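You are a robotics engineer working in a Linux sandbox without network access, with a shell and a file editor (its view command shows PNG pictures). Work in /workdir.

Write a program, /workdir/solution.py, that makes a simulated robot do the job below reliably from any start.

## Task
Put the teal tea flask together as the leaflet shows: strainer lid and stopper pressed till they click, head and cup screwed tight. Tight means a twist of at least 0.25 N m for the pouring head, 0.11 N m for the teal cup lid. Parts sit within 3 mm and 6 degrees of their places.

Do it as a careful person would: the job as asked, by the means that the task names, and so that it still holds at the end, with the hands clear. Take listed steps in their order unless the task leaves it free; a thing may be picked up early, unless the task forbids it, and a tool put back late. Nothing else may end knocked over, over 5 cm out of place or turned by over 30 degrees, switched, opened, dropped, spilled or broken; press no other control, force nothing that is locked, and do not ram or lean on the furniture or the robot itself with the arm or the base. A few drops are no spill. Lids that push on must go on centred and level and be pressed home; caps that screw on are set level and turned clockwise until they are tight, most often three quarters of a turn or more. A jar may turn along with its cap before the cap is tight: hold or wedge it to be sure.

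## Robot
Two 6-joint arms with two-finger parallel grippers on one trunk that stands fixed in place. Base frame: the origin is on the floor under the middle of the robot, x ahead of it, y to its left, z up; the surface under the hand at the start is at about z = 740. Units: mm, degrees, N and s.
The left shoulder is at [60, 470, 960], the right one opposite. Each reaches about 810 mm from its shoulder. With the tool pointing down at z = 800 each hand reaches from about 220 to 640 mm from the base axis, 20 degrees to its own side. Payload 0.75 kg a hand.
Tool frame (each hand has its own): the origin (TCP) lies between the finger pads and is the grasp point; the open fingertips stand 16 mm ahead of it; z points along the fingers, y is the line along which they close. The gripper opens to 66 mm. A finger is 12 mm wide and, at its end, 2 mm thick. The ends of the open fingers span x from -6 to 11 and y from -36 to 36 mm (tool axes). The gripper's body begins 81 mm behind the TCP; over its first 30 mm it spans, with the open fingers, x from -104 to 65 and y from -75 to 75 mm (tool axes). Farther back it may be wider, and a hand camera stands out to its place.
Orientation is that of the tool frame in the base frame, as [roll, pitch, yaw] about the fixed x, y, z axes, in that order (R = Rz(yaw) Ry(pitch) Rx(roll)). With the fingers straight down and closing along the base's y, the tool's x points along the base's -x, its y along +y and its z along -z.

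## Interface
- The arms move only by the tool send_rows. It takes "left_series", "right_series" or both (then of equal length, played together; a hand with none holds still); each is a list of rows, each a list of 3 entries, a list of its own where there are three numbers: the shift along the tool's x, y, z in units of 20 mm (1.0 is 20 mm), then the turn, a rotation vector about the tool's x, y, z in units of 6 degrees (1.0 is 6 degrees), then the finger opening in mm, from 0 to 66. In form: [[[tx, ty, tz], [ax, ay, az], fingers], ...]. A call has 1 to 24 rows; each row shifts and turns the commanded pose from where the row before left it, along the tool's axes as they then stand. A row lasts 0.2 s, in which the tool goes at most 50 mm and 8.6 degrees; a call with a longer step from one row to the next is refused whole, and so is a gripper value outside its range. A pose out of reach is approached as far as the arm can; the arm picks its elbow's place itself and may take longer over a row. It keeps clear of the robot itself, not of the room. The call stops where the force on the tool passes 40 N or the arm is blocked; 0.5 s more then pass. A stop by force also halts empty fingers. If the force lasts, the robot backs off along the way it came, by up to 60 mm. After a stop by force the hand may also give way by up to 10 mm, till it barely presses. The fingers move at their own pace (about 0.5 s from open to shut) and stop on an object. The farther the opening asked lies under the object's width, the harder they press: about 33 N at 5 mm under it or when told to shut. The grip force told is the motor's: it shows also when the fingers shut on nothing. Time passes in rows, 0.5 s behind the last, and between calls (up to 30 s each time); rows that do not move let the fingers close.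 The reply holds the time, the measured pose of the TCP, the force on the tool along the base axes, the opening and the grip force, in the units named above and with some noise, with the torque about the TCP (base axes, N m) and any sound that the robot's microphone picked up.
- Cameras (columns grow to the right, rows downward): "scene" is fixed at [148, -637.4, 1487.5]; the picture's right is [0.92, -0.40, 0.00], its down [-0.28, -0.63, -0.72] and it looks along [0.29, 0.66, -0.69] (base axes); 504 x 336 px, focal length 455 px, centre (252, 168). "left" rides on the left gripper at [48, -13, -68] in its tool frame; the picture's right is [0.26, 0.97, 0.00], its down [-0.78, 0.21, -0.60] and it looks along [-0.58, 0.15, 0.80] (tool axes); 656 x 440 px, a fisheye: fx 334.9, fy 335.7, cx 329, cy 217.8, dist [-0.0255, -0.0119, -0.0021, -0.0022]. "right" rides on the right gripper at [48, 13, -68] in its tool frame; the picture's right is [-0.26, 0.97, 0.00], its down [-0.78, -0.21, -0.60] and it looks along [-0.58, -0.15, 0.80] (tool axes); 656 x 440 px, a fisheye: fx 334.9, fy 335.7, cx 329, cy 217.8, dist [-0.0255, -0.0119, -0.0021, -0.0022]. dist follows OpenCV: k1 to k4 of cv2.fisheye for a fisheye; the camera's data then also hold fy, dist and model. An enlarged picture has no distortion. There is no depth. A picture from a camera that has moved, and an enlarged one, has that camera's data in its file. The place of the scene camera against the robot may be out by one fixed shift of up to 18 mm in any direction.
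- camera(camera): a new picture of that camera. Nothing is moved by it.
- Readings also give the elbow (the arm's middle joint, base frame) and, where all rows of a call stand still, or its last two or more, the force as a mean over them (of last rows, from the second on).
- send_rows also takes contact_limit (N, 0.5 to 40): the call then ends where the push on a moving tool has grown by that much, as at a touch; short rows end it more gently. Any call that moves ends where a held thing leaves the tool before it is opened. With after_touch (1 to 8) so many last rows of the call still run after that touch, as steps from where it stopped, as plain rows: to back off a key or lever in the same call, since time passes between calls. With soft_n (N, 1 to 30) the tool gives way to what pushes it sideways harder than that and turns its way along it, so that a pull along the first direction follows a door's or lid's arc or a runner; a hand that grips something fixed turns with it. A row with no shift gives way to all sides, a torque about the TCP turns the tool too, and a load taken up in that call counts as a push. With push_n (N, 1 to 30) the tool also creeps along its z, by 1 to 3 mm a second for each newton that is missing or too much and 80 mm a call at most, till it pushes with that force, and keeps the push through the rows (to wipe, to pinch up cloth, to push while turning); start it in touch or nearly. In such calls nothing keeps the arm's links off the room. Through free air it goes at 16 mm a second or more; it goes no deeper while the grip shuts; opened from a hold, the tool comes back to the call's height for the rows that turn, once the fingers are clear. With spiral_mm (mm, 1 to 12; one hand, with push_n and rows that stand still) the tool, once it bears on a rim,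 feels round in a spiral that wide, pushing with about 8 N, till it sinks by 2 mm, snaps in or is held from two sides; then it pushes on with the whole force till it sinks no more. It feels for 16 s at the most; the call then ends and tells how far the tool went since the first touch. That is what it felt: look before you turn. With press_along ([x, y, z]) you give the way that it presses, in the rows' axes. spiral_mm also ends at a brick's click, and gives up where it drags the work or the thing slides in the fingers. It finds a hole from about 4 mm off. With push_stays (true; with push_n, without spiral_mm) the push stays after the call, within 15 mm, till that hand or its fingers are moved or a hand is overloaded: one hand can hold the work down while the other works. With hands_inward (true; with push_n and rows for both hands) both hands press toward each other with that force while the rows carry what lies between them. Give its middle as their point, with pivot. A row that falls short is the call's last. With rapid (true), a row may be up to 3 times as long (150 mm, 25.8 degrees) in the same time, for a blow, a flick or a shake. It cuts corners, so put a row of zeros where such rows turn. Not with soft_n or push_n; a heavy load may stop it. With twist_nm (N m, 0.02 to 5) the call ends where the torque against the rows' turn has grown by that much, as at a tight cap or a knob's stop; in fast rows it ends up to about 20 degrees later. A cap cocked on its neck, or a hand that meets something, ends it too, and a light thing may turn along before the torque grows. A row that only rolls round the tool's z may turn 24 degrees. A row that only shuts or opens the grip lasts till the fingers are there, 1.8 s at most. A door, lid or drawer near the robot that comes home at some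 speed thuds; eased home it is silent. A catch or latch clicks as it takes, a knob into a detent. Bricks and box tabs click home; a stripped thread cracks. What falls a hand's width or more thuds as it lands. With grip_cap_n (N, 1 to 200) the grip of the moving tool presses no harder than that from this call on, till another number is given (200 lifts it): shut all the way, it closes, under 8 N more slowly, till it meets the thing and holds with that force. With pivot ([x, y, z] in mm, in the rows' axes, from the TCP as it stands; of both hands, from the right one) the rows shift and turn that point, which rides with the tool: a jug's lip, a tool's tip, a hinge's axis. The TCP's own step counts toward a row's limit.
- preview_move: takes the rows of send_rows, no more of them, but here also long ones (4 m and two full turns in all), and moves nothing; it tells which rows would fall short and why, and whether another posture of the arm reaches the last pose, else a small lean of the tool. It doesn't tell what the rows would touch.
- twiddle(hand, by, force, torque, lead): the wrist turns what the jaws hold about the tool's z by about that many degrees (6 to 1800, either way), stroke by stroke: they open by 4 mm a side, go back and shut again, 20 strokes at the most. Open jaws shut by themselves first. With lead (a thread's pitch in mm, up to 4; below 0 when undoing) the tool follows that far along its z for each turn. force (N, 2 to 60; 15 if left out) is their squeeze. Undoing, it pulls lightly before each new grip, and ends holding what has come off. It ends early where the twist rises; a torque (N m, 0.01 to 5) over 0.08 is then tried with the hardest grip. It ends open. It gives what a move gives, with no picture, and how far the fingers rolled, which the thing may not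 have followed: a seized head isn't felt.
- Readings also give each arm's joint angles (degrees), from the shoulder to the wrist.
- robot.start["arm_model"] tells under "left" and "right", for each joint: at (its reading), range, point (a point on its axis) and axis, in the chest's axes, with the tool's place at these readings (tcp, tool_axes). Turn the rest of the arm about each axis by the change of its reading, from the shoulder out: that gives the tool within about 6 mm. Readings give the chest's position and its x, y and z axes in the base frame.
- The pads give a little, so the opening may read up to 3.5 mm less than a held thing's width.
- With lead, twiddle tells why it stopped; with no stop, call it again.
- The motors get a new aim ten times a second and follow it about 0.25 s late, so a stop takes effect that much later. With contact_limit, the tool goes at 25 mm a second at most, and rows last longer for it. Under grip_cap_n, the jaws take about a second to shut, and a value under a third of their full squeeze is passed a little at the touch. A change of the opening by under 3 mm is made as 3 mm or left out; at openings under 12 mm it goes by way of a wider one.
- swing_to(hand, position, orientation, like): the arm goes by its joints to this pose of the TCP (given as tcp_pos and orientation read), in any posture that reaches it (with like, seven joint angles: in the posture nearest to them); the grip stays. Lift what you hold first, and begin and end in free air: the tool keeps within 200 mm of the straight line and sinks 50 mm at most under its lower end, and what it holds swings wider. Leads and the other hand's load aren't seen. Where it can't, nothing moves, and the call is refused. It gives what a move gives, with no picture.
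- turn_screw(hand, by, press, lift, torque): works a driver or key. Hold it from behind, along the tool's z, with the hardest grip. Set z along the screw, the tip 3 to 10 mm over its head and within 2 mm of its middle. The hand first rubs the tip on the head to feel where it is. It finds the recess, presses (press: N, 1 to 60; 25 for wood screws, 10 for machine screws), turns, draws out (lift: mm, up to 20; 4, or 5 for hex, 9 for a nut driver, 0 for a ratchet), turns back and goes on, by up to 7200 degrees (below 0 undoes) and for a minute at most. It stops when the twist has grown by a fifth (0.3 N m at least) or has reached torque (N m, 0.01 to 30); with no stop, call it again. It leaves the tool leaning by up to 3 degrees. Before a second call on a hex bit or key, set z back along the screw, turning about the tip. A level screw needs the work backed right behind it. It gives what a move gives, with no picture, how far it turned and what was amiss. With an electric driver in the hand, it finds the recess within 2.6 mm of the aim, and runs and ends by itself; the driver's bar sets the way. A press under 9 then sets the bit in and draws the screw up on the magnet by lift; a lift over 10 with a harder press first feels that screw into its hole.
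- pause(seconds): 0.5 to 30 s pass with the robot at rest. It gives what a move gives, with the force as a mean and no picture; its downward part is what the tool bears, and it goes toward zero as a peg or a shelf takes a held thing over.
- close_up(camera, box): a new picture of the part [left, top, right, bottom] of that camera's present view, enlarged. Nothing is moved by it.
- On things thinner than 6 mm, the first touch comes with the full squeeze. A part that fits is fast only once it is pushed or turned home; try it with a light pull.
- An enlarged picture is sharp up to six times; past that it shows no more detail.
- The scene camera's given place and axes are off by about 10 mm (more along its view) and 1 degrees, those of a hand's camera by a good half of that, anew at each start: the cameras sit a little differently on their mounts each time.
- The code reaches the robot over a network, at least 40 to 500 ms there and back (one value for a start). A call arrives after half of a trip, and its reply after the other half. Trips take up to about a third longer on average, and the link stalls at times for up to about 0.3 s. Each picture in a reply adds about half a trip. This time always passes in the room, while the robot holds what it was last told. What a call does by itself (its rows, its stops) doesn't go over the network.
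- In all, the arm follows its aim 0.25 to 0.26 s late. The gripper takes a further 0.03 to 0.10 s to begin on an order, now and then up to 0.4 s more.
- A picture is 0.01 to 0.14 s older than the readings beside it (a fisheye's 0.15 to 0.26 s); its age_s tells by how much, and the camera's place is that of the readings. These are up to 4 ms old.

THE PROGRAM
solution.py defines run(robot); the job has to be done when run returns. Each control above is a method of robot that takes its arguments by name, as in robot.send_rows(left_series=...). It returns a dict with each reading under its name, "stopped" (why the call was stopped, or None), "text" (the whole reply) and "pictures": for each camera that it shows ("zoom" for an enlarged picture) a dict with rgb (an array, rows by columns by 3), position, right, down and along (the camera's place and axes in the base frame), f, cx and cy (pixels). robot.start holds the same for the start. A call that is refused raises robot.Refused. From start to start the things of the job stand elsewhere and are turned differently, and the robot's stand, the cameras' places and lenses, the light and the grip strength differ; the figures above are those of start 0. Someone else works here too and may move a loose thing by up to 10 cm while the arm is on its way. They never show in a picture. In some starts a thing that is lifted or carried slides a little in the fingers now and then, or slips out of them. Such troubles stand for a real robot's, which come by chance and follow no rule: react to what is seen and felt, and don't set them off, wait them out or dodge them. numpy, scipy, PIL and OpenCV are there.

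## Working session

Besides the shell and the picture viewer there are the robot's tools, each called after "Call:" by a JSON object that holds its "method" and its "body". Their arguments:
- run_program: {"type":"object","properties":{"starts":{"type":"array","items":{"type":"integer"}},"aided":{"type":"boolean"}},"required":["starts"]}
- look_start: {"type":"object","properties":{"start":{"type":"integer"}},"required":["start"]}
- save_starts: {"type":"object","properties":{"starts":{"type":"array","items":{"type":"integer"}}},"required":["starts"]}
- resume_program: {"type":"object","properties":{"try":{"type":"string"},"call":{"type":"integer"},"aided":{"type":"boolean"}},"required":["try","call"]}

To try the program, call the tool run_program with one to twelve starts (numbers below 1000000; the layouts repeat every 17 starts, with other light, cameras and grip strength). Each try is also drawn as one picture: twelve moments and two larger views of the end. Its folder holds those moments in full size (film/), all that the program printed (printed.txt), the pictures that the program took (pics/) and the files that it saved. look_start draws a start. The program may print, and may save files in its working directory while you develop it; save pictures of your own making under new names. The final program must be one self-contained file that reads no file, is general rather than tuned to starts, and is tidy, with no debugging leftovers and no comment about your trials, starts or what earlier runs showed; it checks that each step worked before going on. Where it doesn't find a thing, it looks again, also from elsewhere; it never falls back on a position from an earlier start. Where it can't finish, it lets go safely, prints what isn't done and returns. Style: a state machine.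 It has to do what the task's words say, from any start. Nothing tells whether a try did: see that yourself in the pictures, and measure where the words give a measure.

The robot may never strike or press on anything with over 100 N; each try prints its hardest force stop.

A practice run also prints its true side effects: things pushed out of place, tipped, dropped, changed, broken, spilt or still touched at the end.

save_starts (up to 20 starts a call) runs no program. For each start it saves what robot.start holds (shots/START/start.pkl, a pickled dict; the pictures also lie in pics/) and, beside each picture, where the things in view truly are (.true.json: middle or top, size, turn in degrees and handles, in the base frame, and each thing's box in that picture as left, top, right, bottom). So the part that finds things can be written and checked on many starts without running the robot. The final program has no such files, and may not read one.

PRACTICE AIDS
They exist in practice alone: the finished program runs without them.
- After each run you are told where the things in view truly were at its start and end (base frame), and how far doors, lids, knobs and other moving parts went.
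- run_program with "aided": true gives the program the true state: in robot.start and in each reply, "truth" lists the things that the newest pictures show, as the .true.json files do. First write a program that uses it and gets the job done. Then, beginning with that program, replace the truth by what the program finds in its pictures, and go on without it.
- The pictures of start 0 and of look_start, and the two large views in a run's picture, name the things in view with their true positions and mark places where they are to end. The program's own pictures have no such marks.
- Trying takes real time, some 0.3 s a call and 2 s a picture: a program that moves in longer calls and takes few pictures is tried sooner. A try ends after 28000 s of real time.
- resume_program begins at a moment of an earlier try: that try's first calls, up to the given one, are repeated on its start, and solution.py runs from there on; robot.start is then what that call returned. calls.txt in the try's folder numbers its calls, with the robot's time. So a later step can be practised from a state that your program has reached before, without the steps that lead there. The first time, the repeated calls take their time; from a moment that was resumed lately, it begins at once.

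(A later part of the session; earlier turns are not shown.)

```bash
cd /workdir; ls; wc -l src/*
```

```text
dev
pics
runs
shots
solution.py
src
start0
  125 src/a_base.py
  304 src/b_vision.py
  266 src/c_arm.py
  160 src/d_bench.py
  266 src/e_plan.py
  613 src/f_job.py
   13 src/y_run.py
 1747 total
```

```bash
cd /workdir; cat src/a_base.py src/c_arm.py
```

```text
"""Puts the tea flask together with two arms, guided by the two hand cameras.

Units are mm, degrees and N. Positions are in the base frame unless named otherwise.
"""
from collections import namedtuple
from contextlib import suppress
from functools import lru_cache

import cv2
import numpy as np
from scipy.ndimage import gaussian_filter1d
from scipy.spatial import ConvexHull
from scipy.spatial.transform import Rotation

TABLE = 740.0
UP = np.array([0.0, 0.0, 1.0])
CIRCLE = np.array([[np.cos(a), np.sin(a), 0] for a in np.radians(np.arange(0, 360, 20))])


class Trouble(Exception):
    """A step has not worked; the state machine decides what comes next."""


class Stopped(Trouble):
    """The robot has cut a move short."""


class Caught(Trouble):
    """The part in the fingers has missed its way onto the flask."""


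# ---------------------------------------------------------------- kinematics

SIGN = {"left": 1, "right": -1}
SHOULDER = {side: np.array([60.0, 470.0 * sign, 960.0]) for side, sign in SIGN.items()}
FLANGE = np.array([[0.0, 0, 1], [0, 1, 0], [-1, 0, 0]])
JOINT_LOW = np.array([-170, -98, 22, -170, -100, -168])
JOINT_HIGH = np.array([170, 66, 165, 170, 120, 168])


def unit(v):
    return v / np.linalg.norm(v, axis=-1, keepdims=True)


def turn(vector):
    return Rotation.from_rotvec(vector).as_matrix()


def spin(axis, degrees):
    """Rotation about the x (0), y (1) or z (2) axis."""
    c, s = np.cos(np.radians(degrees)), np.sin(np.radians(degrees))
    i, j = (axis + 1) % 3, (axis + 2) % 3
    matrix = np.eye(3)
    matrix[i, i], matrix[j, j], matrix[i, j], matrix[j, i] = c, c, -s, s
    return matrix


def heading(v):
    return np.degrees(np.arctan2(v[1], v[0]))


def wrap(degrees):
    return (degrees + 180) % 360 - 180


def tilt(axis):
    return float(np.degrees(np.arccos(np.clip(axis[2], -1, 1))))


def toward(axis):
    """The least rotation that takes the upright to this axis."""
    return spin(2, heading(axis)) @ spin(1, tilt(axis)) @ spin(2, -heading(axis))


def leaning(yaw, pitch):
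    """Tool axes with the fingers down and then swung by pitch toward the heading yaw."""
    return spin(2, yaw) @ spin(1, -pitch) @ np.diag([-1.0, 1, -1])


def chain(side, q):
    """The TCP, the tool's axes, and a point and the axis of each joint."""
    shoulder = SHOULDER[side]
    waist = spin(2, q[0])
    upper = waist @ spin(1, q[1])
    fore = upper @ spin(1, q[2] - 90)
    rolled = fore @ spin(0, q[3])
    hand = rolled @ spin(1, q[4])
    elbow = shoulder + upper @ [60, 0, 300]
    wrist = elbow + 300 * fore[:, 0]
    points = np.array([shoulder, shoulder, elbow, wrist, wrist, wrist])
    axes = np.array([UP, waist[:, 1], waist[:, 1], fore[:, 0], rolled[:, 1], hand[:, 0]])
    return wrist + 200 * hand[:, 0], hand @ spin(0, q[5]) @ FLANGE, points, axes


def forward(side, q):
    return chain(side, q)[:2]


def jacobian(side, q, point=None):
    """How a point that rides with the tool moves, in mm for each radian of the joints."""
    tcp, _, points, axes = chain(side, q)
    return np.cross(axes, (tcp if point is None else point) - points).T


def inverse(side, p, R, roll):
    """Joint angles with the elbow up and the forearm nearest to this roll, or None out of reach."""
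    wrist = p - 200 * R[:, 2] - SHOULDER[side]
    out, distance, upper = np.hypot(*wrist[:2]), np.linalg.norm(wrist), np.hypot(60, 300)
    cosine = (upper ** 2 + distance ** 2 - 300 ** 2) / (2 * upper * distance)
    if abs(cosine) > 1:
        return None
    rise = np.arctan2(wrist[2], out) + np.arccos(cosine)
    q0, q1 = heading(wrist), np.degrees(np.arctan2(300, 60) - rise)
    q2 = 90 - q1 - heading([out - upper * np.cos(rise), wrist[2] - upper * np.sin(rise)])
    M = (spin(2, q0) @ spin(1, q1 + q2 - 90)).T @ R @ FLANGE.T
    q3, q4, q5 = heading([-M[2, 0], M[1, 0]]), tilt(M[::-1, 0]), heading([M[0, 2], M[0, 1]])
    if abs(wrap(q3 - roll)) > 90:
        q3, q4, q5 = wrap(q3 + 180), -q4, wrap(q5 + 180)
    return np.array([q0, q1, q2, q3, q4, q5])


def gravity_levers(side, q):
    """Level distance in metres by which the TCP overhangs each joint."""
    return -jacobian(side, q)[2] / 1000


# ---------------------------------------------------------------------- arms

OPEN = 66.0
TIPS = np.array([3.3, 0.0, 16.0])       # the point between the fingertips, in the tool frame
STIFFNESS = np.array([100.0, 280, 230, 80, 100, 10])    # N m for each radian
CAMERA_PLACE = {side: np.array([47.5, -12.5 * sign, -67.25]) for side, sign in SIGN.items()}
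CAMERA_AXES = {side: Rotation.from_matrix([[0.2567 * sign, 0.9665, 0], [-0.7751, 0.206 * sign, -0.5973],
                                           [-0.5773, 0.1531 * sign, 0.802]]).as_matrix()
               for side, sign in SIGN.items()}
# One finger, y counted from its gripping face: the corners of its tip, then points farther back.
FINGER = np.array([[8.0, 0, 15.95], [8.45, 1.85, 15.7], [-1.4, -0.1, 15.7], [-21.3, 5.55, -40],
                   [17.8, 22.3, -30], [17.1, 5.0, -30], [-1.4, 1.85, 15.7], [-21.3, 26, -40]])
FINGER_ROOT = np.array([[x, y, z] for x, z in ((17, -30), (23, -48), (23, -75), (-32, -75), (-21, -40))
                        for y in (8, 33)], float)


def finger_points(points, which, opening):
    return (points + [0, opening / 2, 0]) * [1, which, 1]


def finger_edges(opening):
    """Points on the outlines of both fingers, with tangents that have the finger on one side."""
    points, tangents = [], []
    for which in (-1, 1):
        corners = finger_points(FINGER, which, opening)
        for a, b, first, last, count, way in ((0, 2, 0.1, 0.9, 14, 1), (2, 3, 0.02, 0.8, 30, 1),
                                              (1, 4, 0.03, 0.8, 26, -1)):
            line = corners[b] - corners[a]
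            points.append(corners[a] + np.linspace(first, last, count)[:, None] * line)
            tangents.append(np.tile(unit(line) * way * which, (count, 1)))
    return np.vstack(points), np.vstack(tangents)


def lag(side, q, ways):
    """By how much the joints stay off their aims after moving the given ways (-1, 0 or 1)."""
    lever = gravity_levers(side, q)
    sag = np.array([0, 0.08 + 2.9 * lever[1], 0.25, 0, 0.05 + 1.7 * lever[4], 0])
    friction = np.array([0.12, 0.42 + 1.3 * lever[1], 0.3, 0.18, 0.2, 0.2])
    return sag - friction * ways


class Arm:
    """One arm with its camera. Poses are true ones: the readings less the errors learnt so far."""

    def __init__(self, robot, side):
        self.robot, self.side = robot, side
        self.errors = np.zeros(11)      # six joint offsets, three sags, two leans of the tool
        self.mount = np.zeros(6)        # how the camera sits off its given place
        self.grip, self.ways, self.snapped = OPEN, np.zeros(6), False
        self.lens = robot.start["pictures"][side]
        self.read(robot.start)
        self.aim = self.q.copy()

    def read(self, reply):
        q = np.delete(reply[self.side + "_joint angles"], 2) * self.mirror()
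        rates = np.radians(jacobian(self.side, q))
        miss = reply[self.side + "_tcp_pos"] - forward(self.side, q)[0]
        self.q = q + rates.T @ np.linalg.solve(rates @ rates.T + 4 * np.eye(3), miss)
        self.width = reply[self.side + "_gripper_width"]
        self.force = np.array(reply.get(self.side + "_mean force", reply[self.side + "_contact_force"]))  #D
        self.twist = -forward(self.side, self.q)[1][:, 2] @ reply[self.side + "_torque"]
        self.snapped |= any(word in str(reply.get("heard")) for word in ("snap", "click"))
        if reply.get("heard"): log("   HEARD", reply["heard"])  #D
        self.reply = reply  #D

    def call(self, control, **arguments):
        """Uses a control of the robot that moves this arm."""
        try:
            reply = control(**arguments)
        except self.robot.Refused as refusal:
            raise Trouble(f"the {self.side} arm refused a move: {refusal}") from None
        self.read(reply)
        if reply["stopped"]:
            log("   STOP", self.side, reply["stopped"], self.force, self.width)  #D
            self.aim, self.ways = self.q.copy(), np.zeros(6)
            raise Stopped(f"the {self.side} arm was {reply['stopped']}")

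    def mirror(self):
        return np.array([-SIGN[self.side], 1, 1, -SIGN[self.side], 1, -SIGN[self.side]])

    def offsets(self, q):
        offsets = self.errors[:6].copy()
        offsets[[1, 2, 4]] += self.errors[6:9] * gravity_levers(self.side, q)[[1, 2, 4]]
        return offsets

    def pose(self, q=None):
        q = self.q if q is None else q
        p, R = forward(self.side, q + self.offsets(q))
        return p, R @ turn(np.radians([*self.errors[9:], 0]))

    def solve(self, p, R, roll=0.0):
        """The joint readings at which the tool truly has this pose, or None."""
        q = inverse(self.side, p, R @ turn(-np.radians([*self.errors[9:], 0])), roll)
        if q is None:
            return None
        q = q - self.offsets(q)
        return q if ((q > JOINT_LOW) & (q < JOINT_HIGH)).all() else None

    def joints_for(self, p, R, roll=0.0):
        q = self.solve(p, R, roll)
        if q is None:
            raise Trouble(f"a pose is out of the {self.side} arm's reach")
        return q

    def over(self, p, R, height):
        """A reachable place at this height over p, drawn toward the shoulder as far as needed, or None."""
        inward = unit((SHOULDER[self.side] - p) * [1, 1, 0])
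        places = (np.r_[p[:2], max(p[2], height)] + pull * inward for pull in range(0, 150, 10))
        return next((place for place in places if self.solve(place - 8 * inward, R) is not None), None)

    # moving

    def send(self, aims, rest=0, **options):
        """Plays joint aims as rows, then rests for so many rows."""
        rows = []
        for aim in aims:
            (p0, R0), (p1, R1) = forward(self.side, self.aim), forward(self.side, aim)
            angle = Rotation.from_matrix(R0.T @ R1).magnitude()
            count = int(max(np.linalg.norm(p1 - p0) / 40, np.degrees(angle) / 7.5)) + 1
            for between in np.linspace(self.aim, aim, count + 1)[1:]:
                p1, R1 = forward(self.side, between)
                roll = Rotation.from_matrix(R0.T @ R1).as_rotvec(degrees=True)
                rows.append([(R0.T @ (p1 - p0) / 20).tolist(), (roll / 6).tolist(), self.grip])
                p0, R0 = p1, R1
            self.aim = np.array(aim)
        self.play(rows + [[[0, 0, 0], [0, 0, 0], self.grip]] * rest, **options)

    def play(self, rows, **options):
        for first in range(0, len(rows), 24):
            self.call(self.robot.send_rows, **{self.side + "_series": rows[first:first + 24]}, **options)

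    def swing(self, q, splits=2):
        """Goes through free air by the joints; this also makes the aim known again after a stop."""
        middle = max((self.q + share * (q - self.q) for share in (0.4, 0.6)), key=lambda mid: abs(mid[4]))
        (p, R), floor = self.pose(middle), min(self.pose()[0][2], self.pose(q)[0][2])
        if splits and (p[2] < floor - 20 or abs(q[4] - self.q[4]) > 100):   # the tool would bow down too far in one go
            raised = self.solve(np.r_[p[:2], max(p[2], floor)], R, middle[3])
            self.swing(middle if raised is None else raised, splits - 1)
            return self.swing(q, splits - 1)
        ways = np.sign(q - self.q) * (np.abs(q - self.q) > 0.5)
        aim = q - lag(self.side, q, ways)
        p, R = forward(self.side, aim)
        self.call(self.robot.swing_to, hand=self.side, position=p.tolist(),
                  orientation=Rotation.from_matrix(R).as_euler("xyz", degrees=True).tolist(),
                  like=np.insert(aim * self.mirror(), 2, 0).tolist())
        self.aim, self.ways = aim, ways

    def roll(self, degrees, pace, lead=0.0, rest=0, **options):
        """Turns the tool clockwise about its z by so many degrees a row, and follows a thread's lead."""
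        count, (p, R) = int(abs(degrees) / pace) + 1, forward(self.side, self.aim)
        advance = lead * degrees / 360
        aim = inverse(self.side, p + advance * R[:, 2], R @ spin(2, degrees), self.aim[3])
        self.aim = self.aim + [0, 0, 0, 0, 0, degrees] if aim is None else aim
        self.play([[[0, 0, advance / count / 20], [0, 0, degrees / count / 6], self.grip]] * count
                  + [[[0, 0, 0], [0, 0, 0], self.grip]] * rest, **options)

    def glide(self, p, R, step=12.0, rest=2):
        """Goes in a straight line; each joint's aim leads by that joint's friction."""
        p0, R0 = self.pose()
        roll = Rotation.from_matrix(R0.T @ R).as_rotvec()
        count = int(max(np.linalg.norm(p - p0) / step, np.degrees(np.linalg.norm(roll)) / 6)) + 1
        path = [self.q]
        for share in np.linspace(0, 1, count + 1)[1:]:
            path.append(self.joints_for(p0 + (p - p0) * share, R0 @ turn(roll * share), path[-1][3]))
        ways = np.clip(np.diff(path, axis=0) * count / 0.4, -1, 1)
        aims = [q - lag(self.side, q, w) for q, w in zip(path, [ways[0], *ways])]
        self.ways = ways[-1]
        self.send(aims, rest)
        if np.linalg.norm(self.pose()[0] - p) > 18:
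            self.aim = self.q.copy()
            raise Trouble(f"the {self.side} hand has fallen short of its place")

    def settle(self, p, R, point, across, along):
        """Nudges the lighter joints till a point that rides with the tool is where this pose has it."""
        weights = 1 / np.array([across / 2, across / 2, along, 0.4, 0.4, 2]) ** 2
        stiffness = 1 / np.array([0.2, 1e-3, 0.5, 0.3, 0.5, 1e-3]) ** 2
        for attempt in range(14):
            now_p, now_R = self.pose()
            miss = np.r_[p + R @ point - now_p - now_R @ point, Rotation.from_matrix(R @ now_R.T).as_rotvec(degrees=True)]
            log("      settle", miss)  #D
            if max(np.hypot(*miss[:2]) / across, abs(miss[2]) / along) < 1 + 0.12 * attempt:
                return
            if np.linalg.norm(miss[:3]) > max(14 - 2 * attempt, 6):
                break
            rates = np.vstack([np.radians(jacobian(self.side, self.q, now_p + now_R @ point)), chain(self.side, self.q)[3].T])
            step = np.linalg.solve(rates.T * weights @ rates + np.diag(stiffness), rates.T * weights @ miss)
            ways = np.where(np.abs(step) > 0.03, np.sign(step), self.ways)
            turnabout = lag(self.side, self.q, ways) - lag(self.side, self.q, self.ways)
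            self.ways = ways
            self.send([self.aim + 0.8 * step - 0.5 * turnabout], 5)
        raise Trouble(f"the {self.side} hand doesn't get to its place")

    def pressing(self, force, point):
        """How far the aims must lead for a point of the tool to press straight down with this force."""
        p, R = self.pose()
        return np.degrees(-force * jacobian(self.side, self.q, p + R @ point)[2] / 1000 / STIFFNESS)

    def set_grip(self, opening, force=200):
        self.grip = float(opening)
        self.send([], 1, grip_cap_n=force)

    # looking

    def view(self, picture, screens=()):
        """Gives a picture of this arm's camera its true place, with the fingers as screens."""
        given_R = np.array([picture["right"], picture["down"], picture["along"]]).T @ CAMERA_AXES[self.side]
        given_R = Rotation.from_matrix(given_R).as_matrix()
        (read_p, read_R), (true_p, true_R) = forward(self.side, self.q), self.pose()
        fix = true_R @ read_R.T
        p = true_p + fix @ (picture["position"] - given_R @ CAMERA_PLACE[self.side] - read_p)
        view = self.view_from(p, fix @ given_R, picture, screens)
        view.arm, view.q = self, self.q.copy()
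        view.screens += [Block(finger_points(piece, which, self.width) @ view.R.T + p)
                         for piece in (FINGER, FINGER_ROOT) for which in (-1, 1)]
        return view

    def view_from(self, p, R, picture, screens=()):
        view = View(picture, p + R @ (CAMERA_PLACE[self.side] + self.mount[:3]),
                    CAMERA_AXES[self.side] @ turn(self.mount[3:]).T @ R.T, screens)
        view.p, view.R = p, R
        return view

    def overview(self):
        return self.view(self.robot.camera(camera=self.side)["pictures"][self.side])

    def look(self, solids, margin, screens=()):
        """An enlarged picture of the solids with so much room round them."""
        wide = self.view_from(*self.pose(), self.lens)
        pixels = wide.project(np.vstack([s.at(z) + (s.shape.radius + margin) * CIRCLE @ s.frame.T for s in solids
                                         for z in (-margin / 2, s.shape.height + margin / 2)]))
        size = np.array(wide.image.shape[1::-1])
        low = np.clip(pixels.min(0), [50, 0], size - [110, 60])
        high = np.clip(pixels.max(0), low + 60, size - [50, 0])
        box = [int(v) for v in (*low, *high)]
        return self.view(self.robot.close_up(camera=self.side, box=box)["pictures"]["zoom"], screens)

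    def find_fingertips(self, pictures):
        """Learns how the camera sits on its mount from pictures of the fingers at known openings."""
        self.mount = np.zeros(6)
        steps = np.arange(-22.5, 23, 1.5)
        shifts = np.stack(np.meshgrid(steps, steps, steps), -1).reshape(-1, 3)
        votes = 0
        for picture, opening in pictures:
            view, (points, tangents) = self.view_from(np.zeros(3), np.eye(3), picture), finger_edges(opening)
            grey = cv2.GaussianBlur(np.log(picture["rgb"].sum(2, dtype=np.float32) + 30), (0, 0), view.f / 130)
            slope = np.dstack([cv2.Sobel(grey, cv2.CV_32F, *d) for d in ((1, 0), (0, 1))]) * view.f / 1040
            for point, tangent in zip(points[::2], tangents[::2]):
                pixels, _, across = view.trace(point - shifts, tangent)
                inside = view.inside(pixels)
                found = slope[tuple((pixels * inside[:, None]).round().astype(int).T[::-1])]
                size = np.linalg.norm(found, axis=1) + 1e-6
                votes = votes + inside * (-(found * across).sum(1) / size).clip(0) ** 8 * size / (size + 0.1)
        self.mount[:3] = shifts[votes.argmax()]
        prior = 1 / np.array([8, 8, 8, 0.008, 0.008, 0.008]) ** 2
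        for reach, width in ((10, 4), (6, 2), (4, 1), (3, 0.7)):
            found = []
            for picture, opening in pictures:
                view, (points, tangents) = self.view_from(np.zeros(3), np.eye(3), picture), finger_edges(opening)
                shown = view.shows(points)
                motions = [*-np.eye(3), *(np.cross(points[shown] - view.eye, axis) for axis in np.eye(3))]
                found.append(view.edges(points[shown], tangents[shown], motions, reach))
            motion, score = snap(*(np.vstack(part) for part in zip(*found)), width, prior, self.mount)
            self.mount += motion
        return score
```

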